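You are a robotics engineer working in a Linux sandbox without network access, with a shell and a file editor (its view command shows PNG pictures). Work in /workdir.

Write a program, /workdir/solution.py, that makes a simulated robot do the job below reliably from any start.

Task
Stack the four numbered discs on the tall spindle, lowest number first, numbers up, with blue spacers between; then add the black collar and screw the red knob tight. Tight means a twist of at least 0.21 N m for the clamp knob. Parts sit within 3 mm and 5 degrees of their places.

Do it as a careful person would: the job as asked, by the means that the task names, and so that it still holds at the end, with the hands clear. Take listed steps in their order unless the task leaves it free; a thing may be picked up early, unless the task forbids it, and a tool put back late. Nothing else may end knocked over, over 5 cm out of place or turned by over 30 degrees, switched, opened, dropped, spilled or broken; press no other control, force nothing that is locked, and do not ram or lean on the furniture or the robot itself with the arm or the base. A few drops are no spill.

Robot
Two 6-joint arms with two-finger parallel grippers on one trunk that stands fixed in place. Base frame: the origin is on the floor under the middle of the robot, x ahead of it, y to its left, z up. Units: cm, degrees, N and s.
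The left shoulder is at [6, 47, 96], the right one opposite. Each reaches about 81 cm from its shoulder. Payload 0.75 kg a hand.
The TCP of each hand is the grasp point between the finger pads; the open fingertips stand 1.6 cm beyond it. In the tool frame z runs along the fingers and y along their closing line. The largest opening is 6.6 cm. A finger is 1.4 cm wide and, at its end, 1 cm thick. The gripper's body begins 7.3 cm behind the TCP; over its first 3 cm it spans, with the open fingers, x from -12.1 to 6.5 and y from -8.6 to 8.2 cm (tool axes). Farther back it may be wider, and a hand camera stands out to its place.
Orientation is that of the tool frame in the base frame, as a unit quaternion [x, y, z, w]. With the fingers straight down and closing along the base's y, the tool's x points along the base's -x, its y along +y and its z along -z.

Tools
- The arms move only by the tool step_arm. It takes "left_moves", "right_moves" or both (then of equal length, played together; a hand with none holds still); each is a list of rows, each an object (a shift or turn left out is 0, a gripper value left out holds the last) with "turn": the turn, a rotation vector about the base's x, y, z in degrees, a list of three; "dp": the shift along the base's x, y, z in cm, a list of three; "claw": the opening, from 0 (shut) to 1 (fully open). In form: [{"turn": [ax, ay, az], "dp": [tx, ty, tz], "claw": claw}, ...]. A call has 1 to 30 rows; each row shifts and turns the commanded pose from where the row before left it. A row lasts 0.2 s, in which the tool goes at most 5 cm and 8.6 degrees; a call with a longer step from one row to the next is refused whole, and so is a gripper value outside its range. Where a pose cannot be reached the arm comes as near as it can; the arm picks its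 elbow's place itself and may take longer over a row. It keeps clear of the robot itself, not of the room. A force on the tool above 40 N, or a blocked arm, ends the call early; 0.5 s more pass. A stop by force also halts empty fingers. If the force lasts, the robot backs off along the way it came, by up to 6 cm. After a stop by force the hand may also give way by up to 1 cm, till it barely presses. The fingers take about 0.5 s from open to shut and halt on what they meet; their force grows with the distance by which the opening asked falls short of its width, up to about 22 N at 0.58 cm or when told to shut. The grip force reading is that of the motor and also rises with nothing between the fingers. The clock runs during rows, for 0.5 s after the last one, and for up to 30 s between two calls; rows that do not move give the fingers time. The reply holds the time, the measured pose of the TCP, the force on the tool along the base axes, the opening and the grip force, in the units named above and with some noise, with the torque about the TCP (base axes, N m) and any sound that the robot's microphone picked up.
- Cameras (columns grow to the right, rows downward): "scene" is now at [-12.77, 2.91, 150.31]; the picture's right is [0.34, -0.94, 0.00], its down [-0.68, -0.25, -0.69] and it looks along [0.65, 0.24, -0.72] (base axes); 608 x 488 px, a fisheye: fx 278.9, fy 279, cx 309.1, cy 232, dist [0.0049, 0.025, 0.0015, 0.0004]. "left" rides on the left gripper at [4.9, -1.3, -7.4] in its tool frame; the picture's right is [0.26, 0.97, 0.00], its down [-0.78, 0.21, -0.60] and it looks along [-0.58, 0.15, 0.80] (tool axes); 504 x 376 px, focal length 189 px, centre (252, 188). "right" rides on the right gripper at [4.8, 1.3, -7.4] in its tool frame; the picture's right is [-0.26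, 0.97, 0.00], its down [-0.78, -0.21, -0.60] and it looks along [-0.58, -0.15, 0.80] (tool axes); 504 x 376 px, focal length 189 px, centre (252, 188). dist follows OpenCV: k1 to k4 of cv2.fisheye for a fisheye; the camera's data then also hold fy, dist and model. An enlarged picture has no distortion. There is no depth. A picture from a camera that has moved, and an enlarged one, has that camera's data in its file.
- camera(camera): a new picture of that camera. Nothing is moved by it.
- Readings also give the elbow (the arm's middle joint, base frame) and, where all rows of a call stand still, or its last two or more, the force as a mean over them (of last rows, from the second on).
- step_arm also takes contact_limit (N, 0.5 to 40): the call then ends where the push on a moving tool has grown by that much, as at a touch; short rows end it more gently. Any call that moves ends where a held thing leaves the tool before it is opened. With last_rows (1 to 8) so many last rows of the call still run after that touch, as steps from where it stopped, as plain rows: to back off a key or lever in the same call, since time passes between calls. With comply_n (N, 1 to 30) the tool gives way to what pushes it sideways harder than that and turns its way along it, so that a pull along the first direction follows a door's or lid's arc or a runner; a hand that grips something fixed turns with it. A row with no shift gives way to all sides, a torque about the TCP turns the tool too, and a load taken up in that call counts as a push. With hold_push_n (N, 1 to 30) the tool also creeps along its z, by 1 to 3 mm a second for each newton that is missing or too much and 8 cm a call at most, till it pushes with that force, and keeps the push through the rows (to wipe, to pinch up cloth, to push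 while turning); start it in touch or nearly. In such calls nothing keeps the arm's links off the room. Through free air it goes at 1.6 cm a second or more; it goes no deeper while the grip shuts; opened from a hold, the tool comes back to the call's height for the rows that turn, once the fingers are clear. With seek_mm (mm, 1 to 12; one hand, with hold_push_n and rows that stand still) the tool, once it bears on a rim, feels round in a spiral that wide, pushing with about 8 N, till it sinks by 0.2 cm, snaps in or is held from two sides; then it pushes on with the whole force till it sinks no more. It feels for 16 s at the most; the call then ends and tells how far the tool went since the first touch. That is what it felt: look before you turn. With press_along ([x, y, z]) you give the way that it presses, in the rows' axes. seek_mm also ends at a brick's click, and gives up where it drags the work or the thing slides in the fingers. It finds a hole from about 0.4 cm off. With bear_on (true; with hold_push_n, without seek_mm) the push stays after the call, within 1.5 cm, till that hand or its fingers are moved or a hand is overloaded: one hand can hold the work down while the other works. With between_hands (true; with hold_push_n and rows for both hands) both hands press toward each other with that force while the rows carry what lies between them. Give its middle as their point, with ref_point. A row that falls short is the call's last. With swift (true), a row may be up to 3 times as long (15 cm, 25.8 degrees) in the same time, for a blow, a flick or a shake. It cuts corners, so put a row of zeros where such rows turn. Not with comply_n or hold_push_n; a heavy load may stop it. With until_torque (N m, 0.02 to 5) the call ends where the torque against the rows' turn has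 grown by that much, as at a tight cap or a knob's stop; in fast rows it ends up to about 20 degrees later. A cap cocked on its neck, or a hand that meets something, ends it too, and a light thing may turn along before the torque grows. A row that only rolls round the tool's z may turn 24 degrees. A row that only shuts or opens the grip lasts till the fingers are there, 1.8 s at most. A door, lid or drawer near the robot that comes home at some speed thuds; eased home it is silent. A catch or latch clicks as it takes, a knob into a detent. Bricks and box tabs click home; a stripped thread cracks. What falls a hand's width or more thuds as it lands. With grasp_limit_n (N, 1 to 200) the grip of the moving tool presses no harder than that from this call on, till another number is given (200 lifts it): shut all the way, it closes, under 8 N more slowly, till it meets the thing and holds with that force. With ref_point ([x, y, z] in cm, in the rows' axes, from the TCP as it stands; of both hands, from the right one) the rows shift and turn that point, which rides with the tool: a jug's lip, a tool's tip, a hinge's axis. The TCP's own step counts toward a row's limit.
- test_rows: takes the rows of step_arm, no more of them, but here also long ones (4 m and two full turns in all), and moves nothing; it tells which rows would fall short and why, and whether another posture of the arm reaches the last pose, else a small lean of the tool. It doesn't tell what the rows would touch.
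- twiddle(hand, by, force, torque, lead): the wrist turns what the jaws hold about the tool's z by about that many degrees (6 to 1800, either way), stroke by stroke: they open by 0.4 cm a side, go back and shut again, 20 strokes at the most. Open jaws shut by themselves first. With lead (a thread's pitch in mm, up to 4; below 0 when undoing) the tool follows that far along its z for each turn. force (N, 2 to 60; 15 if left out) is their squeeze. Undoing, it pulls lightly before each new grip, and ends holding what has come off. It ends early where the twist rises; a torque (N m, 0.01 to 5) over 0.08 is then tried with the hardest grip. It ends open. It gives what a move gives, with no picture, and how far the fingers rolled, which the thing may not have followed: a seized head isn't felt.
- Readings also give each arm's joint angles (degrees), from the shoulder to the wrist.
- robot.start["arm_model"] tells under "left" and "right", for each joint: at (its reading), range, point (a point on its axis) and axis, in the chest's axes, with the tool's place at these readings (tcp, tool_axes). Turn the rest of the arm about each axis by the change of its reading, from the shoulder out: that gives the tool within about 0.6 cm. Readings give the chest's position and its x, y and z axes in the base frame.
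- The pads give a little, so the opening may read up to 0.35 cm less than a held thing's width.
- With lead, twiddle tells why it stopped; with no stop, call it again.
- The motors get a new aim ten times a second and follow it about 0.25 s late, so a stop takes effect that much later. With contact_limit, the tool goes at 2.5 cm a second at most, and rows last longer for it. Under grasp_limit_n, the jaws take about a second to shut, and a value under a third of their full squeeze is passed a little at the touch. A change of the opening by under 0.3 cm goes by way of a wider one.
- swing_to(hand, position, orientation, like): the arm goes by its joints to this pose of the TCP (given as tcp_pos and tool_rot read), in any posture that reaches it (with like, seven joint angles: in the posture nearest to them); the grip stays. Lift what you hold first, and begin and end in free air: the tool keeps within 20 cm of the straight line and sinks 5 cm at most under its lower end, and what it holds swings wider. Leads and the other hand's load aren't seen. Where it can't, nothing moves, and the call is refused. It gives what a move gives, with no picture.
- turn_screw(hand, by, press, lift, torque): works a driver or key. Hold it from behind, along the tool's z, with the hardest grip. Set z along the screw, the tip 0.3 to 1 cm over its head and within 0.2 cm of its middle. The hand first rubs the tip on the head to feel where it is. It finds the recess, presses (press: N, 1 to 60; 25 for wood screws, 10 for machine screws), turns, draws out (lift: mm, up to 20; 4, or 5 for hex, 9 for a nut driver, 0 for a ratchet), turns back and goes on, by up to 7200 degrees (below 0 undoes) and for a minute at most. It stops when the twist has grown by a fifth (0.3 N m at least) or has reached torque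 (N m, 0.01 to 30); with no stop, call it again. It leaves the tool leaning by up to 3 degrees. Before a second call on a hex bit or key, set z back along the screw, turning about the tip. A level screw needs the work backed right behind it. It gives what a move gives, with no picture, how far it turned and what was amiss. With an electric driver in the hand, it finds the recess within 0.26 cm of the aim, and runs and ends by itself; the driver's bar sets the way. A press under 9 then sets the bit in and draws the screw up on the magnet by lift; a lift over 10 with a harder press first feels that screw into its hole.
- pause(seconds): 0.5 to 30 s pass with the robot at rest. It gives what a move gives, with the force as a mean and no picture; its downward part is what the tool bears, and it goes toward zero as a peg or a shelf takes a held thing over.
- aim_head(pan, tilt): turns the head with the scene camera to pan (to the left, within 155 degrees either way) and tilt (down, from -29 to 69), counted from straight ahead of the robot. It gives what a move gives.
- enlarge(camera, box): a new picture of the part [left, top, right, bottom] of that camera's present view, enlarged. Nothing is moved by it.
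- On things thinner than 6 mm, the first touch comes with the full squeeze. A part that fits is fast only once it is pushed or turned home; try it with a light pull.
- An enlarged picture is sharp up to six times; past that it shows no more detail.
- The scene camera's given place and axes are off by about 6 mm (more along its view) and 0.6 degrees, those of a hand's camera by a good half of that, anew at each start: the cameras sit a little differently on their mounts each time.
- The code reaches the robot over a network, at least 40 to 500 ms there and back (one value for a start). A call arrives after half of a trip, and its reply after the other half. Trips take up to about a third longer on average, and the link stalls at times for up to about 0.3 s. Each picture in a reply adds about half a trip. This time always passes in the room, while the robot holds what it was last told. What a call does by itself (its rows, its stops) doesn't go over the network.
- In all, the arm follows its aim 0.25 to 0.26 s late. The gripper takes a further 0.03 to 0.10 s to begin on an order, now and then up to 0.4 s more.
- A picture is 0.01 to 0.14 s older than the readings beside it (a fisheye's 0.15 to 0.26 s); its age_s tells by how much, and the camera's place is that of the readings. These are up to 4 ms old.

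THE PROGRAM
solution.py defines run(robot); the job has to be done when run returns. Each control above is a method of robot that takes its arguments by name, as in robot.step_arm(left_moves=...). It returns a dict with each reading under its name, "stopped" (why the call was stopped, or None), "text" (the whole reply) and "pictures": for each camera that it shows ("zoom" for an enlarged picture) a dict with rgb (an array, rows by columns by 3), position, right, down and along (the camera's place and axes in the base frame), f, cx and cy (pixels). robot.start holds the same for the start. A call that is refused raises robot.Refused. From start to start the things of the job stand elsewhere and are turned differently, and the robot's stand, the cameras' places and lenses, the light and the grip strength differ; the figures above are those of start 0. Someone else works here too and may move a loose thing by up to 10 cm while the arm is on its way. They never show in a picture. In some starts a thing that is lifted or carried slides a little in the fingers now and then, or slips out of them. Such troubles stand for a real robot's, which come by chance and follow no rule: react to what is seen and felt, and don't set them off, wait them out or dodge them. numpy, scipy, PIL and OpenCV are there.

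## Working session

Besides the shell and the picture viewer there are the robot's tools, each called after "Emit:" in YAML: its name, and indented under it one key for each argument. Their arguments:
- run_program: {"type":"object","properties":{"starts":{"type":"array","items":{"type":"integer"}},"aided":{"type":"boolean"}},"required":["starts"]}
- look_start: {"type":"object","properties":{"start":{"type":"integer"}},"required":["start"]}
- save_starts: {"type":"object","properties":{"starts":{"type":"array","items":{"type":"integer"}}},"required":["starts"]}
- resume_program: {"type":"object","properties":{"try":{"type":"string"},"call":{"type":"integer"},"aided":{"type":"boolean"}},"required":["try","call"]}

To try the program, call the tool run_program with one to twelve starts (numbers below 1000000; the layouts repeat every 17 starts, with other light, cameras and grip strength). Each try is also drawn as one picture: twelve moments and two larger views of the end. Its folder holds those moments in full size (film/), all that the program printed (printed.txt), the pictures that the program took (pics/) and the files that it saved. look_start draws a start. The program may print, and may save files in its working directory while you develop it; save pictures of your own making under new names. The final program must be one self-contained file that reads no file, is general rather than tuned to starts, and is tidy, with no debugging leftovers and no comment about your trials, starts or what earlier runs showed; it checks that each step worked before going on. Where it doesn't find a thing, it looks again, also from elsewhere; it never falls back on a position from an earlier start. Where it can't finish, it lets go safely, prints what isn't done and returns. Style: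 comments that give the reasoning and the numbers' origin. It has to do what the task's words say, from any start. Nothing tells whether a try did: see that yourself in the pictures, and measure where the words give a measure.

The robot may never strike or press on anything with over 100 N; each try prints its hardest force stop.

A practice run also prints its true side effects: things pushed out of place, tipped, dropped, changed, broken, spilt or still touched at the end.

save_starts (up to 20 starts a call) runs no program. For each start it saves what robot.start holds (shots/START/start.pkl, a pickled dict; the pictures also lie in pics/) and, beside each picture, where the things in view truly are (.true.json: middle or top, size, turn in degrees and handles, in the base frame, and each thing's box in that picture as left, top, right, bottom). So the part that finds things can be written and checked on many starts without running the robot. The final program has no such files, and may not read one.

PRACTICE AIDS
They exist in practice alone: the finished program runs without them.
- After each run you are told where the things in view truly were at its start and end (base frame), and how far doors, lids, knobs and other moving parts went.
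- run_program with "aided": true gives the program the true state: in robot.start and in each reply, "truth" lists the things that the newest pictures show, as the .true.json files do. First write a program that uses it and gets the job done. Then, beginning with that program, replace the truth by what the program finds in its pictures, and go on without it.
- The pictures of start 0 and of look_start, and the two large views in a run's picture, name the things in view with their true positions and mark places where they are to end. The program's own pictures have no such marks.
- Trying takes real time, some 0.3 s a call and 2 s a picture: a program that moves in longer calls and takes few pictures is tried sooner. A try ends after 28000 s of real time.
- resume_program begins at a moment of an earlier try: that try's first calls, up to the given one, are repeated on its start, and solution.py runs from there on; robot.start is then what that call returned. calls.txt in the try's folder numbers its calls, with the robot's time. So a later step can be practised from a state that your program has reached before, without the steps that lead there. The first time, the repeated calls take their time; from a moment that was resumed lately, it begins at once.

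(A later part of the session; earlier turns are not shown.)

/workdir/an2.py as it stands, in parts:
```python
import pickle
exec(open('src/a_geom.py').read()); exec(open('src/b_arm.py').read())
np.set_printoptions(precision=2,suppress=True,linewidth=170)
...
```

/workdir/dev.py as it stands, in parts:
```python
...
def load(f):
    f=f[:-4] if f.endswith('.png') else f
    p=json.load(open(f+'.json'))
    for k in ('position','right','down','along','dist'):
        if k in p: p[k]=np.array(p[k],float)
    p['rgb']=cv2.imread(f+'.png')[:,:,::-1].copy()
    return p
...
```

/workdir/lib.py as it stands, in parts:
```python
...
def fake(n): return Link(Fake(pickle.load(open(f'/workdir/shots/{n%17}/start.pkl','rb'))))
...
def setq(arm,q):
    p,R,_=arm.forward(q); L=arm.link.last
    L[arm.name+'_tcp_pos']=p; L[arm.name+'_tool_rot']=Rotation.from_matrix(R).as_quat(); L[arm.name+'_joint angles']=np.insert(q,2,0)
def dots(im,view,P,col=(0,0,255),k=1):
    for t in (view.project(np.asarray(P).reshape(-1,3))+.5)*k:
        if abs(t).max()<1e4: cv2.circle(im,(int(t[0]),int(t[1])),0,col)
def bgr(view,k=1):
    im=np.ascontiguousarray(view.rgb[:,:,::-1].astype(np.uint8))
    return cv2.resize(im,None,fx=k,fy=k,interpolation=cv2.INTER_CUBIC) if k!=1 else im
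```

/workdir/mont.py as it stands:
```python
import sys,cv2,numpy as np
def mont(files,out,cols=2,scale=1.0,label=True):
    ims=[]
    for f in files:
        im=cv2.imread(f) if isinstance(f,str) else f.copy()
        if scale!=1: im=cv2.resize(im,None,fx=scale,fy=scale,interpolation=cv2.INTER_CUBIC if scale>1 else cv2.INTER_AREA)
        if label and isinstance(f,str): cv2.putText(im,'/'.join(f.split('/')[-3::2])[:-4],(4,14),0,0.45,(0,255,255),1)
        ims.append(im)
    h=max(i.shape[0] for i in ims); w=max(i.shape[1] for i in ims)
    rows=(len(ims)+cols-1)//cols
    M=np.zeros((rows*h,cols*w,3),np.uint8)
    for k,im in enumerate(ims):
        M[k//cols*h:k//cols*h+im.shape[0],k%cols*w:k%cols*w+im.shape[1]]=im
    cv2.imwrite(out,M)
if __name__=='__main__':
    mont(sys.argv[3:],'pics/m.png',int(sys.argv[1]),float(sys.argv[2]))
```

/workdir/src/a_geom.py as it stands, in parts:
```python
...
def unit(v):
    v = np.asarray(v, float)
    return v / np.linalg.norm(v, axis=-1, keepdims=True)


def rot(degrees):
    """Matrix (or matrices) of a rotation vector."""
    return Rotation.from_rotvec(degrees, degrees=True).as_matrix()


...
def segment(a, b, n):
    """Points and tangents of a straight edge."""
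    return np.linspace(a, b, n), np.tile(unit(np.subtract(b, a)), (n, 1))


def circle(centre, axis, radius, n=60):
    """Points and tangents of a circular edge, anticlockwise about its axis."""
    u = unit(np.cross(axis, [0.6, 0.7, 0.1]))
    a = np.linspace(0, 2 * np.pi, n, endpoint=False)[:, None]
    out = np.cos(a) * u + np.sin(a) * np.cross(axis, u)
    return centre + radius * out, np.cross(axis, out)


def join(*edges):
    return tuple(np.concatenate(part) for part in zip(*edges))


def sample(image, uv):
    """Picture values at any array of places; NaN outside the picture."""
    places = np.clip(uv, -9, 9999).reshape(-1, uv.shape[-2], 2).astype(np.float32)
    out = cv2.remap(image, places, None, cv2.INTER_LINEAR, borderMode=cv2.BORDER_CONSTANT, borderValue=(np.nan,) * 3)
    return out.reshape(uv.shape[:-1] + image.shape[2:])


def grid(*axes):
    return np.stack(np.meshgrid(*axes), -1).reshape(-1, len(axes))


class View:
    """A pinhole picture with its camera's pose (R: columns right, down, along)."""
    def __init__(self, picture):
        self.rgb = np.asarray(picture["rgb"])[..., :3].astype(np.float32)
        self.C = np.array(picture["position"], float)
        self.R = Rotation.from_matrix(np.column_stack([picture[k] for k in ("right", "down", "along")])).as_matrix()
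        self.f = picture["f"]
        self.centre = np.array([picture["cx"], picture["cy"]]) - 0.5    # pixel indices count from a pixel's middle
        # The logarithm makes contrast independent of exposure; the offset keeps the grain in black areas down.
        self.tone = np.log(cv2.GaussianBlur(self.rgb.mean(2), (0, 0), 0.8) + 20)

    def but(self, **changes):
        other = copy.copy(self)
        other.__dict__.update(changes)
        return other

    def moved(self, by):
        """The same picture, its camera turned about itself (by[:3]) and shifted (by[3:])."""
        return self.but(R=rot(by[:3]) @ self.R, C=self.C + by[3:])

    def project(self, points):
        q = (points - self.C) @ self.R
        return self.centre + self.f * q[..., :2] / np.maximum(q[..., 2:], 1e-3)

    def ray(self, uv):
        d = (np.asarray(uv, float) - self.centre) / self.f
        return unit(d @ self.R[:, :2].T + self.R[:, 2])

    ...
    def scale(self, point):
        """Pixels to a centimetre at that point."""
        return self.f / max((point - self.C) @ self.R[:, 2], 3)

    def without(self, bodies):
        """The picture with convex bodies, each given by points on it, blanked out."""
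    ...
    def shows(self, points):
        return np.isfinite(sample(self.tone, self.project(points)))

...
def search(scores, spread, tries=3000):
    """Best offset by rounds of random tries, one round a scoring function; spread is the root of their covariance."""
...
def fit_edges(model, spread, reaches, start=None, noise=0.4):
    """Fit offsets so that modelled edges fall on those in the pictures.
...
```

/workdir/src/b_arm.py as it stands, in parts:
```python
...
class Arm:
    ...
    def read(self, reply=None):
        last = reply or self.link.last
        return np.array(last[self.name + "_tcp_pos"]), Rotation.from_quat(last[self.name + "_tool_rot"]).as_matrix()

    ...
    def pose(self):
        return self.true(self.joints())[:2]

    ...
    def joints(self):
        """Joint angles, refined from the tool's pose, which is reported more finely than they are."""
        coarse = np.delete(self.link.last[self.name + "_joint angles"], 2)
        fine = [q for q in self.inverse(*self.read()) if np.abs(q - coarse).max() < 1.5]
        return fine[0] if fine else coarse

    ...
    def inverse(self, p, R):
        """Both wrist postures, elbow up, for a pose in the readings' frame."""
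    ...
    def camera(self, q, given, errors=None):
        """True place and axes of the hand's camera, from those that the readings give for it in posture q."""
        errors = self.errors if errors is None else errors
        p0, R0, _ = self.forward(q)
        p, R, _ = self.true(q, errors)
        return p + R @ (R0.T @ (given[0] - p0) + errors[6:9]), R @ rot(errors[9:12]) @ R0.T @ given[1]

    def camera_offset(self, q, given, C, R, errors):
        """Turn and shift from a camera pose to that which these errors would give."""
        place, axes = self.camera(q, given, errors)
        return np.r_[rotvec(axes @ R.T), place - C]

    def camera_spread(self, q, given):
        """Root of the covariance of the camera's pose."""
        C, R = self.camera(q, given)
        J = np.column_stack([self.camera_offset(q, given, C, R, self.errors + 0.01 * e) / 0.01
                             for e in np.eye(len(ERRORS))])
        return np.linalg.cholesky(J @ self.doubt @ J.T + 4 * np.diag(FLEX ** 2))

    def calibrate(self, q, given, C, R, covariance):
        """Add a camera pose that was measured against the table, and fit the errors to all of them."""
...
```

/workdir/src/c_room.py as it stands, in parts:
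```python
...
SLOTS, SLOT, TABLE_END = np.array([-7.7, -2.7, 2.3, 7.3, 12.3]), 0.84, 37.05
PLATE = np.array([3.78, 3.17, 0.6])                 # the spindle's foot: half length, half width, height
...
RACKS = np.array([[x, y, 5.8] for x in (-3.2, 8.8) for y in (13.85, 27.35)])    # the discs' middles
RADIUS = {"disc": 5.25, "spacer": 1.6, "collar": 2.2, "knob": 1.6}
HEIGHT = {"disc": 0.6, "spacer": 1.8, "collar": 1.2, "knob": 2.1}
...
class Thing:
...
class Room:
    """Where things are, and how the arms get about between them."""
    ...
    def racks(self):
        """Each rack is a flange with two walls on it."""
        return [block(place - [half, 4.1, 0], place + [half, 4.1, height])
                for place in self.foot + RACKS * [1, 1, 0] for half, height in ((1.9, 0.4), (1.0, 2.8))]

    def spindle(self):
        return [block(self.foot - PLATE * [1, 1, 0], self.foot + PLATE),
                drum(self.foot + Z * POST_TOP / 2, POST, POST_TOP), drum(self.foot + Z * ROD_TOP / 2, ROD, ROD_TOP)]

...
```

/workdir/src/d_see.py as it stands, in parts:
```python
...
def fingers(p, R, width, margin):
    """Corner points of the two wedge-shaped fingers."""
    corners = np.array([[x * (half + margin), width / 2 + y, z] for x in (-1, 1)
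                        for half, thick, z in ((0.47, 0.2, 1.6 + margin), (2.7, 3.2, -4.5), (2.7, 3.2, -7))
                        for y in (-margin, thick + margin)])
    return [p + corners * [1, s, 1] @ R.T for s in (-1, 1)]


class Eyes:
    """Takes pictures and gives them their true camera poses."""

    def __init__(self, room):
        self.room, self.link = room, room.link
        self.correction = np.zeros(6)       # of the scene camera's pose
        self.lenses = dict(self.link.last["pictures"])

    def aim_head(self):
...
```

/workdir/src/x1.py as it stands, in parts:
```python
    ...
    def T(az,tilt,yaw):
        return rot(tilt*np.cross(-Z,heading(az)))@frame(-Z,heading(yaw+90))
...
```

View /workdir/pics/m.png

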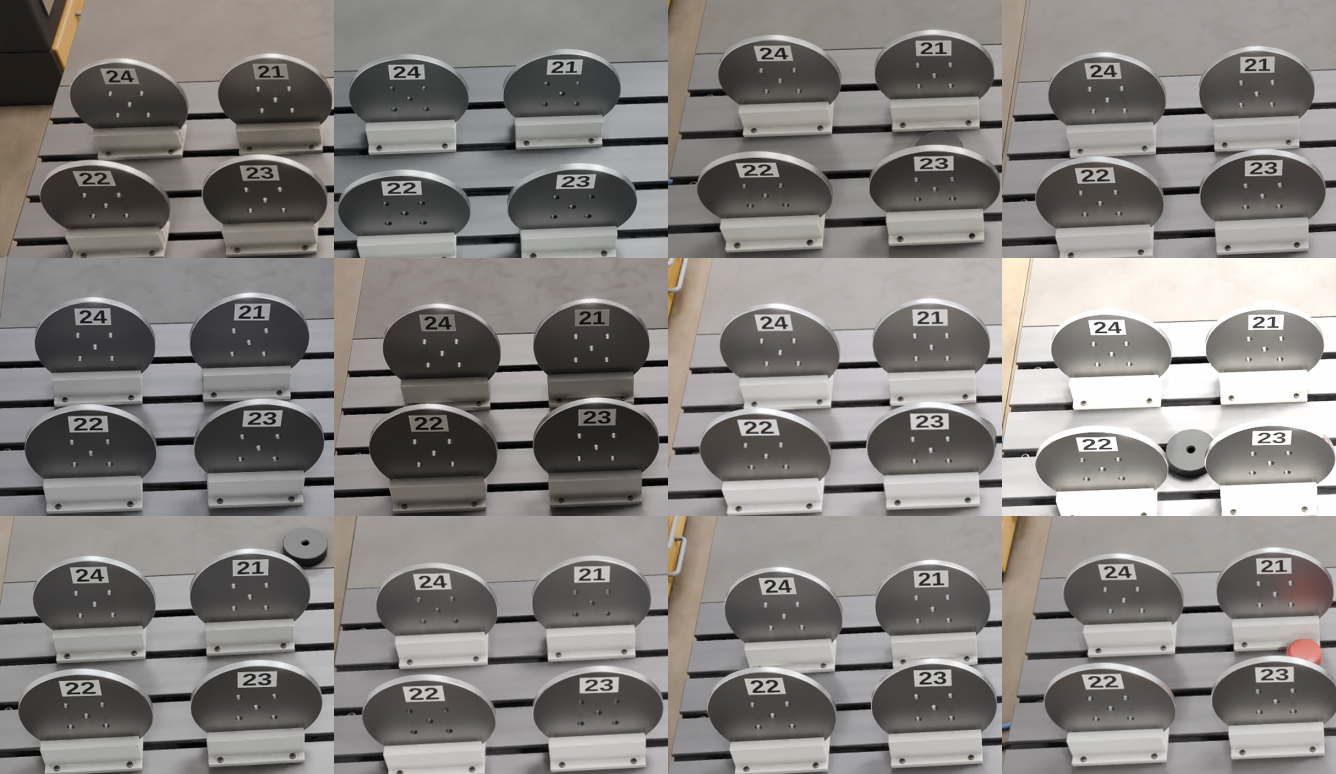

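View /workdir/pics/m2.png

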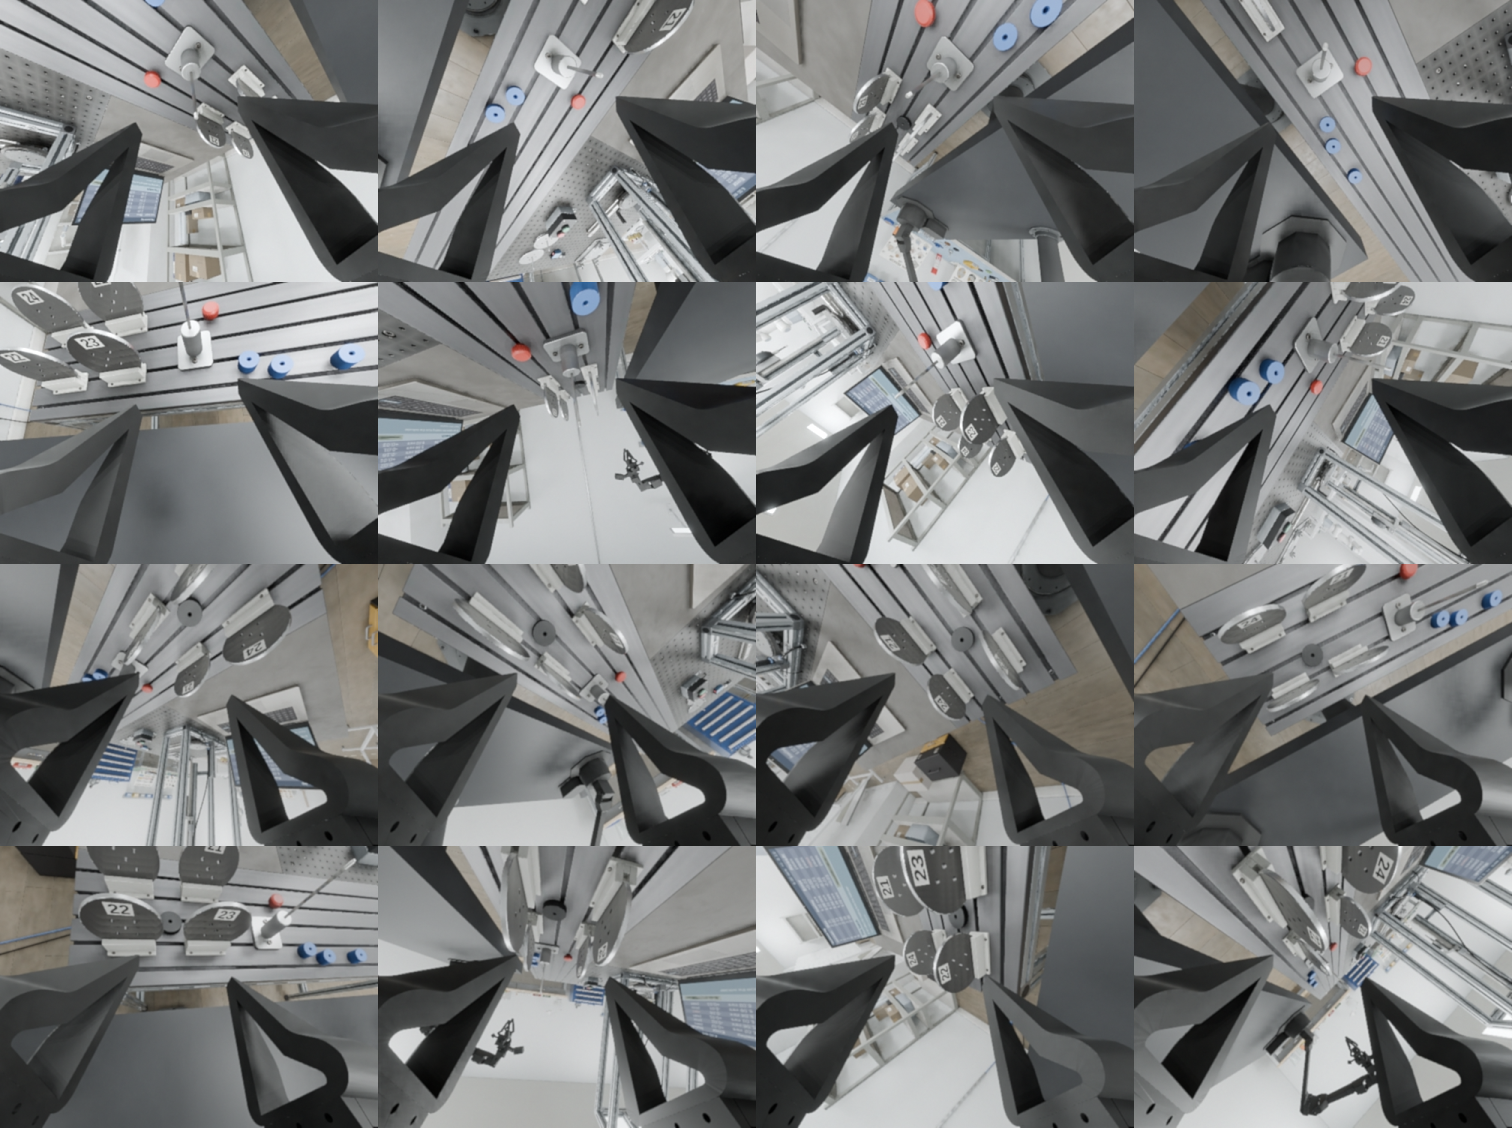

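```bash
cd /workdir; python3 - <<'E'
s=open('src/a_geom.py').read()
s=s.replace('''        self.tone = np.log(cv2.GaussianBlur(self.rgb.mean(2), (0, 0), 0.8) + 20)
''','''        self.tone = self.whole = np.log(cv2.GaussianBlur(self.rgb.mean(2), (0, 0), 0.8) + 20)
''')
open('src/a_geom.py','w').write(s)
s=open('src/d_see.py').read()
s=s.replace('''class Eyes:''','''def slot_score(view, room, blur):
    """A function that rates camera corrections: dark lines where the slots show, and none where they are covered."""
    points = room.foot + grid(SLOTS, np.arange(-45, TABLE_END + 8, 1.2), [0])
    points = points[np.abs(view.ray(view.project(points)) @ view.R[:, 2]) > 0.4]
    bare = view.but(tone=np.zeros((2000, 2000), np.float32), centre=np.array([1000, 1000]), f=min(view.f, 600))
    covered = ~bare.without(map(hull, room.racks() + room.spindle()[:1])).shows(points)
    weight = np.where(covered | (points[:, 1] > room.foot[1] + TABLE_END), -1.5, 1)
    weight *= bare.without(map(hull, room.things() + room.spindle()[1:])).shows(points)
    points, weight = points[weight != 0].astype(np.float32), weight[weight != 0]
    pixels = view.scale(room.foot + [0, 10, 0])
    size = 2 * int(max(1.2 * pixels, 9)) + 1
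    dark = cv2.morphologyEx(view.whole, cv2.MORPH_BLACKHAT, cv2.getStructuringElement(cv2.MORPH_ELLIPSE, (size, size)))
    dark = cv2.GaussianBlur(np.minimum(dark / 0.3, 1), (0, 0), blur) - 0.3 + 0 * view.tone

    def score(by):
        q = (points - (view.C + by[:, None, 3:]).astype(np.float32)) @ (rot(by[:, :3]) @ view.R).astype(np.float32)
        return np.nan_to_num(sample(dark, view.centre + view.f * q[..., :2] / np.maximum(q[..., 2:], 1e-3))) @ weight
    return score


def landmarks(view, room):
    """The fixture's edges that the view should show, as (points, tangents, sign): slots first."""
    foot, ys = room.foot, (-45, TABLE_END - 1)
    slots = join(*[segment(foot + [x - s * SLOT / 2, ys[s < 0], 0], foot + [x - s * SLOT / 2, ys[s > 0], 0], 80)
                   for x in SLOTS for s in (1, -1)])
    # The foot's straight sides, anticlockwise, short of its round corners.
    plate = join(*[segment(foot + PLATE * [a + 0.75 * b, b - 0.75 * a, 1], foot + PLATE * [a - 0.75 * b, b + 0.75 * a, 1], 14)
                   for a, b in ((1, 0), (0, 1), (-1, 0), (0, -1))])
    end = join(*[segment(foot + [x + 1, TABLE_END, 0], foot + [x + 4, TABLE_END, 0], 6) for x in SLOTS[:-1]])
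    things = room.things() + room.racks()
    curves = [(slots, -1, things + room.spindle()), (plate, -1, things + room.spindle()[1:]), (end, 0, things)]
    for disc in room.loose:
        if disc.kind == "disc" and disc.axis == 0:
            out = X * np.sign(view.C[0] - disc.centre[0])
            points, tangents = circle(disc.centre + out * HEIGHT["disc"] / 2, out, RADIUS["disc"])
            free = points[:, 2] > foot[2] + 3.5
            nearer = [s for s in room.things(disc) if np.linalg.norm(s[0] - view.C) < np.linalg.norm(disc.centre - view.C)]
            if unit(view.C - disc.centre) @ out > 0.2:      # seen edge-on, face and rim run together
                curves.append(((points[free], tangents[free]), 1, nearer))
    seen = []
    for (points, tangents), sign, solids in curves:
        keep = view.without(map(hull, solids)).shows(points) & (view.f / np.linalg.norm(points - view.C, axis=1) > 3.5)
        seen.append((points[keep], tangents[keep], sign))
    return seen


def locate(view, room, spread):
    """The camera's correction against the fixture (a Fit), or None if the picture does not bear it out."""
    start = None
    if np.linalg.norm(spread[:3]) > 0.8:
        start = search([slot_score(view, room, blur) for blur in (4, 3, 2, 1.5, 1.5, 1.5)], spread)
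    curves = landmarks(view if start is None else view.moved(start), room)
    fit = fit_edges(lambda by: [(view.moved(by), *curve) for curve in curves], spread, (5, 3, 2), start)
    return fit,[len(c[0]) for c in curves],curves


class Eyes:''')
open('src/d_see.py','w').write(s)
E
cat > an3.py <<'E'
exec(open('/workdir/lib.py').read())
ims=[]; res={}
for n in map(int,sys.argv[1:]):
    S,L=pickle.load(open(f'runs/008_start{n}/log.pkl','rb'))
    link=fake(n); r=Room(link); r.foot=S; r.loose=[Thing('disc',c) for c in S+RACKS]
    for c,k,rep in L[6:]:
        link.last.update(rep); a=getattr(r,k['camera']); q=a.joints(); v=View(rep['pictures'][a.name]); given=(v.C,v.R)
        C,R=a.camera(q,given); v=v.but(C=C,R=R); sp=a.camera_spread(q,given)
        p,Rt=a.pose(); v=v.without(fingers(p,Rt,6.6,.5))
        t=time.time(); fit,cnt,curves=locate(v,r,sp); u=v.moved(fit.x)
        a.calibrate(q,given,u.C,u.R,fit.covariance)
        print(n,a.name[0],fit.x,'z %.1f'%np.linalg.norm(np.linalg.solve(sp,fit.x)),'sd',np.sqrt(np.diag(fit.covariance)),fit.hits,cnt,'%.1f'%(time.time()-t))
        im=bgr(v,1); [dots(im,u,c[0]) for c in curves]; ims.append(im)
    for a in(r.right,r.left):
        print(a.name,a.errors,'\n  sd',np.sqrt(np.diag(a.doubt)))
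        print(np.array([a.camera_offset(*s[:4],a.errors) for s in a.sightings]))
mont(ims[:16],'pics/m.png',4,1)
E
python3 an3.py 7
```

```text
Traceback (most recent call last):
  File "/workdir/an3.py", line 10, in <module>
    t=time.time(); fit,cnt,curves=locate(v,r,sp); u=v.moved(fit.x)
                                  ~~~~~~^^^^^^^^
  File "/workdir/src/d_see.py", line 69, in locate
    fit = fit_edges(lambda by: [(view.moved(by), *curve) for curve in curves], spread, (5, 3, 2), start)
  File "/workdir/src/a_geom.py", line 176, in fit_edges
    seen = [view.edges(points, tangents, reach, sign) for view, points, tangents, sign in model(spread @ z)]
            ~~~~~~~~~~^^^^^^^^^^^^^^^^^^^^^^^^^^^^^^^
  File "/workdir/src/a_geom.py", line 139, in edges
    profile = sum(sample(self.tone, line + k * along) for k in (-1.5, 0, 1.5)) / 3
              ~~~^^^^^^^^^^^^^^^^^^^^^^^^^^^^^^^^^^^^^^^^^^^^^^^^^^^^^^^^^^^^^
  File "/workdir/src/a_geom.py", line 139, in <genexpr>
    profile = sum(sample(self.tone, line + k * along) for k in (-1.5, 0, 1.5)) / 3
                  ~~~~~~^^^^^^^^^^^^^^^^^^^^^^^^^^^^^
  File "/workdir/src/a_geom.py", line 64, in sample
    out = cv2.remap(image, places, None, cv2.INTER_LINEAR, borderMode=cv2.BORDER_CONSTANT, borderValue=(np.nan,) * 3)
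cv2.error: OpenCV(4.12.0) /io/opencv/modules/imgproc/src/imgwarp.cpp:1703: error: (-215:Assertion failed) !_map1.empty() in function 'remap'
```

```bash
cd /workdir; python3 - <<'E'
s=open('src/a_geom.py').read()
s=s.replace('''    places = np.clip(uv''','''    if not uv.size:
        return np.zeros(uv.shape[:-1] + image.shape[2:])
    places = np.clip(uv''')
open('src/a_geom.py','w').write(s)
E
python3 an3.py 7
```

```text
7 r [ 0.49 -2.19  2.34  0.51  0.2  -0.69] z 1.2 sd [0.07 0.12 0.04 0.06 0.04 0.05] [244  27   0  31  33] [330, 46, 0, 38, 38] 1.5
7 r [-0.8   0.04 -0.26  0.04 -0.43 -0.08] z 4.5 sd [0.07 0.12 0.04 0.06 0.05 0.04] [352  36   0   0  23   0] [510, 53, 0, 0, 27, 0] 0.3
7 r [-0.03  0.36  0.13 -0.64  0.09 -0.03] z 5.2 sd [0.09 0.09 0.03 0.05 0.04 0.04] [227  29   0  32  22] [272, 48, 0, 38, 38] 0.4
7 r [-0.48  0.45 -0.02 -0.29  0.26 -0.2 ] z 4.1 sd [0.1  0.18 0.02 0.1  0.07 0.04] [395  10   0   0   0] [536, 55, 0, 0, 0] 2.3
7 r [-0.2  -0.45  0.32  0.12  0.18 -0.06] z 2.7 sd [0.12 0.12 0.09 0.06 0.07 0.08] [11 11  2  6  3  5  5] [423, 45, 8, 38, 31, 33, 38] 0.6
7 r [-1.13  0.53 -0.82 -1.    0.11 -0.17] z 8.4 sd [0.11 0.17 0.09 0.06 0.18 0.08] [145  16   0  34  20] [220, 47, 0, 38, 20] 0.6
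7 r [-1.67 -0.07 -0.34  0.28 -0.47  0.85] z 9.8 sd [0.07 0.09 0.07 0.03 0.04 0.07] [158  40   1  26  36  28  24] [233, 45, 7, 38, 38, 33, 31] 1.0
7 r [-0.29 -0.26  0.14 -0.52  0.02  0.69] z 5.8 sd [0.04 0.09 0.04 0.02 0.03 0.07] [258  36   0  14   0  35  22] [452, 45, 0, 14, 0, 38, 26] 0.7
7 l [ 5.96  9.2  -7.71 -3.25  5.07  1.93] z 4.2 sd [0.2  0.13 0.09 0.06 0.11 0.08] [42  5  3  3 10  9  3] [256, 36, 24, 38, 38, 38, 38] 1.5
7 l [-0.15  0.07  0.02 -0.04  0.05 -0.06] z 0.7 sd [0.26 0.31 0.06 0.15 0.15 0.13] [32  4  0  5  0] [238, 37, 5, 38, 11] 0.3
7 l [ 0.46 -0.04  0.12 -0.16  0.14  0.14] z 2.5 sd [0.23 0.2  0.12 0.1  0.14 0.08] [29  0  3  0  6  5  6] [182, 0, 24, 11, 38, 38, 38] 0.6
7 l [ 0.2  -0.14 -0.    0.04  0.02  0.25] z 2.0 sd [1.5  1.43 0.27 0.8  0.85 0.21] [11  0  3  0  0] [126, 0, 22, 0, 0] 0.6
7 l [-0.45  0.08 -0.1  -0.19  0.02  0.29] z 2.9 sd [0.12 0.19 0.11 0.08 0.1  0.09] [24  8  4  4  4  0  0] [187, 36, 20, 38, 38, 0, 0] 0.8
7 l [-0.16  0.12 -0.07 -0.08  0.18  0.27] z 2.0 sd [0.17 0.2  0.1  0.1  0.05 0.08] [23  2  2 16  4] [198, 16, 18, 38, 38] 0.8
7 l [ 0.16  0.3  -0.2   0.01 -0.03 -0.16] z 1.9 sd [0.12 0.27 0.19 0.07 0.13 0.16] [ 8  0 12  3  6  9  5] [83, 0, 24, 18, 38, 28, 37] 0.9
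7 l [ 0.07 -0.02 -0.03 -0.15 -0.09 -0.07] z 1.4 sd [0.28 0.18 0.11 0.08 0.1  0.15] [16  0  0  9  9  6  5] [116, 12, 0, 38, 38, 38, 29] 0.8
right [ 0.86  0.63  0.36 -1.6  -1.19 -1.23  0.03  0.01  0.04 -0.36 -0.63 -0.45 -0.16  0.05 -0.  ] 
  sd [1.16 1.42 1.95 0.25 0.88 1.17 0.39 0.38 0.38 0.27 0.26 0.24 0.77 0.72 0.1 ]
[[-0.75  0.12 -0.1  -0.02  0.17  0.09]
 [ 0.05  0.07  0.16  0.03  0.63  0.01]
 [-0.58 -0.21 -0.12  0.65  0.07  0.08]
 [-0.11 -0.4  -0.02  0.38 -0.12  0.14]
 [-0.15  0.33 -0.35 -0.1  -0.02  0.12]
 [ 0.94 -0.56  0.78  0.82 -0.21  0.24]
 [ 1.52 -0.07  0.35 -0.34  0.41 -0.81]
 [ 0.19  0.18 -0.12  0.41 -0.01 -0.61]]
left [ 0.05 -2.9   2.47  4.67 10.49 -5.56  0.02  0.18 -0.12  0.04 -0.05  0.53  0.14  1.05  0.01] 
  sd [1.13 1.42 2.05 0.31 0.93 1.21 0.39 0.39 0.38 0.18 0.22 0.15 0.76 0.7  0.1 ]
[[ 0.01 -0.02 -0.01 -0.2   0.05  0.08]
 [ 0.14 -0.07 -0.05 -0.15  0.07  0.14]
 [-0.43  0.03 -0.16  0.05 -0.1  -0.07]
 [-0.26  0.15 -0.04 -0.09  0.08 -0.24]
 [ 0.33 -0.    0.06  0.11 -0.09 -0.24]
 [ 0.19 -0.09  0.05 -0.04 -0.05 -0.08]
 [-0.1  -0.28  0.18 -0.01 -0.04  0.  ]
 [-0.07  0.01  0.02  0.1   0.07  0.01]]
```

View /workdir/pics/m.png

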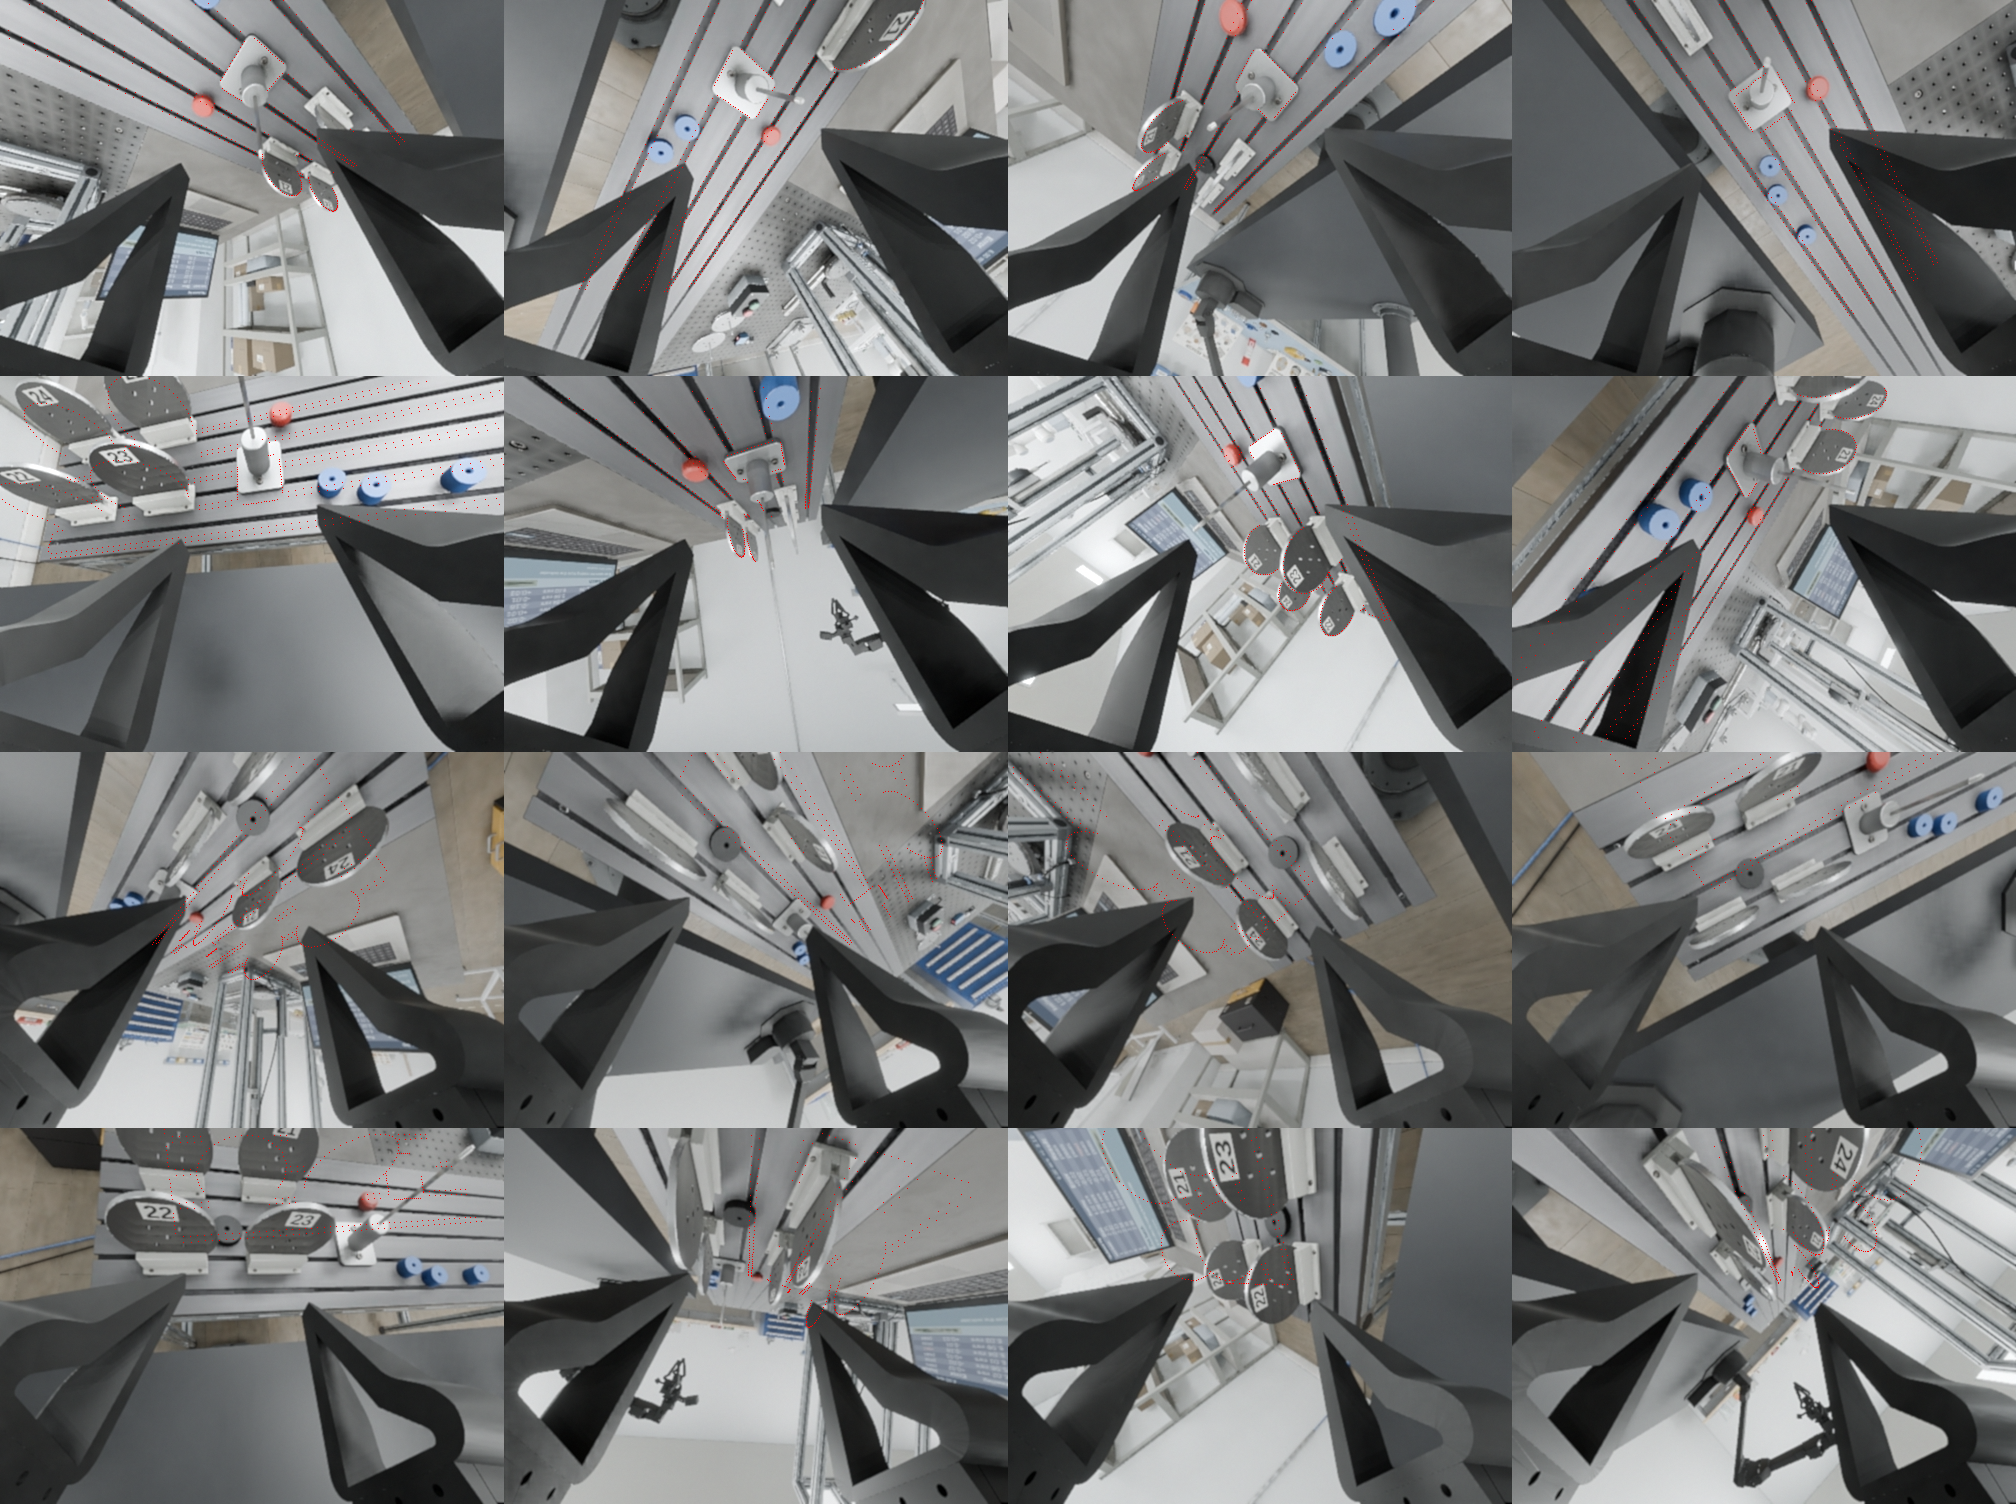

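```bash
cd /workdir; python3 - <<'E'
exec(open('/workdir/lib.py').read())
S,L=pickle.load(open(f'runs/008_start7/log.pkl','rb'))
for i in (1,6): print({k:v for k,v in L[i][2].items() if k!='pictures'})
print(open('runs/008_start7/log.txt').read())
E
```

```text
{'stopped': None, '1.42 times; it has an f, cx and cy of its own': '', 'truth': [{'name': 'numbered disc', 'centre': [41.8, -1.7, 85.8], 'size': [10.5, 10.5, 0.6], 'yaw': -90.0, 'tilt': 90, 'foot_top_z': [80.3, 91.2]}, {'name': 'spacer', 'centre': [28.5, -24.5, 80.9], 'size': [3.2, 3.2, 1.8], 'yaw': -90.0, 'tilt': 0, 'foot_top_z': [80.0, 81.8]}, {'name': 'numbered disc', 'centre': [29.8, 11.8, 85.8], 'size': [10.5, 10.5, 0.6], 'yaw': -90.0, 'tilt': 90, 'foot_top_z': [80.3, 91.2]}, {'name': 'spacer', 'centre': [26.9, -29.2, 80.9], 'size': [3.2, 3.2, 1.8], 'yaw': -95.0, 'tilt': 0, 'foot_top_z': [80.0, 81.8]}, {'name': 'numbered disc', 'centre': [29.8, -1.7, 85.8], 'size': [10.5, 10.5, 0.6], 'yaw': -90.0, 'tilt': 90, 'foot_top_z': [80.3, 91.2]}, {'name': 'spacer', 'centre': [27.1, -38.5, 80.9], 'size': [3.2, 3.2, 1.8], 'yaw': -12.0, 'tilt': 0, 'foot_top_z': [80.0, 81.8]}, {'name': 'numbered disc', 'centre': [41.8, 11.8, 85.8], 'size': [10.5, 10.5, 0.6], 'yaw': -90.0, 'tilt': 90, 'foot_top_z': [80.3, 91.2]}, {'name': 'clamp collar', 'centre': [34.2, 5.1, 80.6], 'size': [4.4, 4.4, 1.2], 'yaw': 22.0, 'tilt': 0, 'foot_top_z': [80.0, 81.2]}, {'name': 'clamp knob', 'centre': [40.4, -19.1, 81.0], 'size': [3.2, 3.2, 2.1], 'yaw': -17.0, 'tilt': 0, 'foot_top_z': [80.0, 82.1]}]}
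{'stopped': None, 'taken': '', 'truth': [{'name': 'numbered disc', 'centre': [41.8, -1.7, 85.8], 'size': [10.5, 10.5, 0.6], 'yaw': -90.0, 'tilt': 90, 'foot_top_z': [80.3, 91.2]}, {'name': 'spacer', 'centre': [28.5, -24.5, 80.9], 'size': [3.2, 3.2, 1.8], 'yaw': -90.0, 'tilt': 0, 'foot_top_z': [80.0, 81.8]}, {'name': 'numbered disc', 'centre': [29.8, 11.8, 85.8], 'size': [10.5, 10.5, 0.6], 'yaw': -90.0, 'tilt': 90, 'foot_top_z': [80.3, 91.2]}, {'name': 'spacer', 'centre': [26.9, -29.2, 80.9], 'size': [3.2, 3.2, 1.8], 'yaw': -95.0, 'tilt': 0, 'foot_top_z': [80.0, 81.8]}, {'name': 'numbered disc', 'centre': [29.8, -1.7, 85.8], 'size': [10.5, 10.5, 0.6], 'yaw': -90.0, 'tilt': 90, 'foot_top_z': [80.3, 91.2]}, {'name': 'spacer', 'centre': [27.1, -38.5, 80.9], 'size': [3.2, 3.2, 1.8], 'yaw': -12.0, 'tilt': 0, 'foot_top_z': [80.0, 81.8]}, {'name': 'numbered disc', 'centre': [41.8, 11.8, 85.8], 'size': [10.5, 10.5, 0.6], 'yaw': -90.0, 'tilt': 90, 'foot_top_z': [80.3, 91.2]}, {'name': 'clamp collar', 'centre': [34.2, 5.1, 80.6], 'size': [4.4, 4.4, 1.2], 'yaw': 22.0, 'tilt': 0, 'foot_top_z': [80.0, 81.2]}, {'name': 'clamp knob', 'centre': [40.4, -19.1, 81.0], 'size': [3.2, 3.2, 2.1], 'yaw': -17.0, 'tilt': 0, 'foot_top_z': [80.0, 82.1]}]}
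right [ 49.35 -15.9  115.53   0.    60.37   0.  ] [ 0.05 -0.3   0.15 -0.29  0.1   0.32] 9.7
right [ 49.35 -15.9  115.53   0.    60.37  90.  ] [-0.11 -0.04 -0.1   0.08 -0.08  0.35] 12.1
right [ 49.35 -15.9  115.53   0.    60.37 -90.  ] [ 0.23  0.04  0.23 -0.41  0.24  0.45] 15.7
right [ 49.35 -15.9  115.53   0.    60.37 160.  ] [-0.06 -0.3  -0.22  0.12  0.01  0.04] 20.2
right [ 99.94  -2.07 127.05 -53.25  72.09 -58.98] [ 0.04  0.1   0.04  0.22  0.2  -0.04] 24.3
right [  -1.36  -12.1   137.98   57.47   64.97 -116.91] [ 0.11 -0.15  0.06 -0.27 -0.1  -0.37] 29.1
right [  99.23    2.6   121.23  128.82  -75.6  -127.66] [-0.08 -0.05 -0.01  0.38  0.26 -0.11] 34.2
right [ 49.35 -51.93 167.82  -0.     9.11  70.  ] [-1.05 -0.51  0.13  5.53  0.07 -5.09] 38.0
left [55.44  5.42 91.92  0.   62.66  0.  ] [-0.11 -0.11  0.09  0.    0.24  0.17] 43.0
left [ 55.44   5.42  91.92   0.    62.66 -90.  ] [ 0.11  0.12 -0.26 -0.22  0.07  0.24] 45.5
left [55.44  5.42 91.92  0.   62.66 90.  ] [-0.06 -0.1   0.2   0.2   0.05 -0.21] 49.2
left [  55.44    5.42   91.92    0.     62.66 -160.  ] [ 0.07 -0.06 -0.   -0.11 -0.15  0.29] 53.6
left [ 92.49  11.63 108.78 -56.57  65.37 -69.99] [-0.11  0.09 -0.26  0.71  0.16 -0.32] 56.1
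left [  20.61    2.74  121.05   61.69   54.76 -107.22] [ 0.01  0.04 -0.03 -0.21  0.1  -0.26] 60.7
left [ 92.87  16.21 101.92 125.74 -70.53   0.87] [ 0.03  0.13 -0.27  0.33 -0.07 -0.17] 64.5
left [ 55.44 -18.05 150.57   0.    -7.53 -70.  ] [ 0.2  -0.11 -0.04  2.92  0.22 -3.28] 68.2
```

```bash
cd /workdir; cat >> lib.py <<'E'
def q_from_picture(a,pic,near):
    st=a.link.robot.start; first=View(st['pictures'][a.name]); p0,R0=a.read(st); v=View(pic)
    R=v.R@first.R.T@R0; p=v.C-R@R0.T@(first.C-p0)
    return min(a.inverse(p,R),key=lambda q:np.abs(q-near).sum())
def survey_data(n):
    import re
    S,L=pickle.load(open(f'/workdir/runs/008_start{n}/log.pkl','rb'))
    Q=[np.array(re.search(r'\[(.*?)\]',l).group(1).split(),float) for l in open(f'/workdir/runs/008_start{n}/log.txt') if '[' in l]
    return S,L,Q
E
cat > an3.py <<'E'
exec(open('/workdir/lib.py').read())
ims=[]; res={}
for n in map(int,sys.argv[2:]):
    S,L,Q=survey_data(n)
    link=fake(n); r=Room(link); r.foot=S; r.loose=[Thing('disc',c) for c in S+RACKS]
    for (c,k,rep),q in zip(L[6:],Q):
        a=getattr(r,k['camera']); q=q_from_picture(a,rep['pictures'][a.name],q); setq(a,q); v=View(rep['pictures'][a.name]); given=(v.C,v.R)
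        C,R=a.camera(q,given); v=v.but(C=C,R=R); sp=a.camera_spread(q,given)
        p,Rt=a.pose(); v=v.without(fingers(p,Rt,6.6,.5))
        t=time.time(); fit,cnt,curves=locate(v,r,sp); u=v.moved(fit.x)
        ok=fit.hits[0]>.5*cnt[0]
        if ok: a.calibrate(q,given,u.C,u.R,fit.covariance)
        if sys.argv[1]=='v' or not ok: print(n,a.name[0],fit.x,'z %.1f'%np.linalg.norm(np.linalg.solve(sp,fit.x)),'sd',np.sqrt(np.diag(fit.covariance)),fit.hits,cnt,'%.1f'%(time.time()-t))
        im=bgr(v,1); [dots(im,u,c[0]) for c in curves]; ims.append(im)
    for a in(r.right,r.left):
        e=np.array([a.camera_offset(*s[:4],a.errors) for s in a.sightings])
        print(n,a.name[0],len(e),a.errors,'rms',np.sqrt((e**2).mean(0)))
        if sys.argv[1]=='v': print('  sd',np.sqrt(np.diag(a.doubt)));print(e)
        res[n,a.name]=a.errors
mont(ims[:16],'pics/m.png',4,.8); pickle.dump(res,open('an3.pkl','wb'))
E
python3 an3.py v 7
```

```text
7 r [ 0.56 -2.11  2.34  0.54  0.15 -0.65] z 1.1 sd [0.11 0.15 0.06 0.06 0.06 0.07] [207  23   0   0  31   0] [246, 45, 0, 7, 38, 0] 1.4
7 r [-0.72 -0.01 -0.18  0.05 -0.48 -0.13] z 1.5 sd [0.11 0.13 0.05 0.07 0.06 0.04] [246  34   0   0  23   0] [263, 53, 0, 0, 23, 0] 1.4
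7 r [-0.01 -0.52 -0.16 -0.29  0.04 -0.02] z 2.0 sd [0.12 0.1  0.03 0.05 0.06 0.05] [205  28   0  32   4] [233, 48, 0, 38, 7] 0.6
7 r [-0.22 -0.03  0.05  0.    0.14 -0.06] z 1.3 sd [0.15 0.2  0.02 0.11 0.08 0.05] [284  26   0   0   0] [302, 54, 0, 0, 0] 0.5
7 r [ 0.42 -0.33 -0.5   0.42  0.07  0.4 ] z 2.0 sd [0.04 0.04 0.03 0.02 0.03 0.03] [227  41   0  36  25  18  34] [360, 45, 9, 38, 27, 20, 38] 2.0
7 r [-0.09 -0.16  0.14  0.04 -0.02  0.09] z 1.1 sd [0.08 0.09 0.05 0.04 0.03 0.04] [160  28   0  33  15] [225, 47, 0, 38, 19] 0.6
7 r [ 0.18  0.33  0.4   0.06  0.09 -0.  ] z 2.1 sd [0.06 0.08 0.06 0.03 0.04 0.06] [133  39   0  34  25  31  25] [162, 45, 0, 35, 27, 34, 32] 0.8
7 r [0.04 0.52 0.77 0.05 0.09 0.33] z 4.2 sd [0.05 0.11 0.05 0.02 0.04 0.08] [173  36   0  14   0  35  20] [213, 45, 0, 14, 0, 38, 25] 0.8
7 l [-1.25 -1.35 -3.39  0.29  0.32 -0.26] z 1.3 sd [0.08 0.1  0.05 0.05 0.04 0.03] [154   0   3  32  27] [175, 3, 5, 38, 38] 1.3
7 l [ 0.56 -1.39  0.35  0.13 -0.38  0.37] z 2.8 sd [0.08 0.09 0.03 0.04 0.03 0.04] [225  23   0  29  15] [255, 42, 6, 38, 16] 1.7
7 l [ 0.5   0.08  0.03 -0.2  -0.14  0.12] z 2.1 sd [0.13 0.15 0.05 0.08 0.07 0.02] [150   1   1  31  26] [175, 3, 8, 38, 38] 0.5
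7 l [ 0.63  0.05  0.03  0.01 -0.22  0.12] z 2.6 sd [0.07 0.06 0.02 0.03 0.04 0.02] [266  29   0  29  38] [306, 47, 5, 38, 38] 0.8
7 l [ 0.37  0.26 -0.38 -0.04 -0.2   0.44] z 4.0 sd [0.05 0.04 0.04 0.02 0.03 0.02] [260  40   1  35  34  13   6] [307, 44, 18, 38, 38, 20, 14] 2.3
7 l [ 0.79 -0.38  0.1  -0.57 -0.12  0.17] z 4.8 sd [0.1  0.06 0.05 0.02 0.03 0.04] [92 23  0 17 33] [128, 40, 0, 30, 38] 1.6
7 l [-0.42  0.21 -0.25 -0.08 -0.01  0.38] z 3.4 sd [0.08 0.07 0.09 0.02 0.05 0.03] [46  0  0 21 25 31 22] [65, 0, 1, 22, 38, 31, 31] 1.1
7 l [ 0.14 -0.08 -0.01 -0.05 -0.08  0.06] z 1.0 sd [0.08 0.06 0.03 0.02 0.03 0.03] [135  14   0  31  31  24] [159, 21, 0, 38, 38, 24] 1.0
7 r 8 [ 0.59 -0.39  0.62 -0.94 -1.59 -1.61 -0.39 -0.05  0.7  -0.   -0.29 -0.03 -0.04 -0.16  0.09] rms [0.14 0.21 0.29 0.06 0.05 0.09]
  sd [0.09 0.14 0.15 0.06 0.07 0.41 0.03 0.04 0.1  0.06 0.07 0.4  0.09 0.08 0.07]
[[-0.29 -0.09 -0.03 -0.05  0.11  0.06]
 [ 0.1  -0.09  0.07 -0.05  0.01 -0.02]
 [-0.18  0.13  0.07  0.13  0.06  0.04]
 [ 0.07  0.02 -0.02  0.03 -0.02  0.1 ]
 [ 0.07 -0.19 -0.14 -0.   -0.04 -0.1 ]
 [ 0.17  0.03  0.06  0.03  0.04 -0.02]
 [ 0.03 -0.2  -0.29 -0.08 -0.01 -0.04]
 [-0.03 -0.48 -0.73 -0.02 -0.03 -0.2 ]]
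7 l 8 [ 0.19 -0.21  0.46 -0.35 -2.48 -3.18  0.48  0.27 -0.06  0.27  0.42  0.01 -0.38 -0.12  0.08] rms [0.37 0.29 0.08 0.18 0.07 0.19]
  sd [0.08 0.17 0.19 0.08 0.07 0.41 0.03 0.05 0.08 0.07 0.07 0.4  0.09 0.09 0.07]
[[ 0.45 -0.7   0.08 -0.3  -0.06  0.08]
 [-0.01  0.03 -0.03  0.   -0.05  0.09]
 [ 0.34 -0.27  0.08 -0.08 -0.15 -0.04]
 [-0.33 -0.09 -0.07 -0.04  0.07 -0.02]
 [-0.02 -0.27  0.09 -0.02  0.03 -0.37]
 [-0.8   0.03 -0.12  0.41  0.06 -0.12]
 [ 0.18 -0.08  0.08  0.03 -0.06 -0.35]
 [-0.09  0.03  0.01  0.02  0.04 -0.03]]
```

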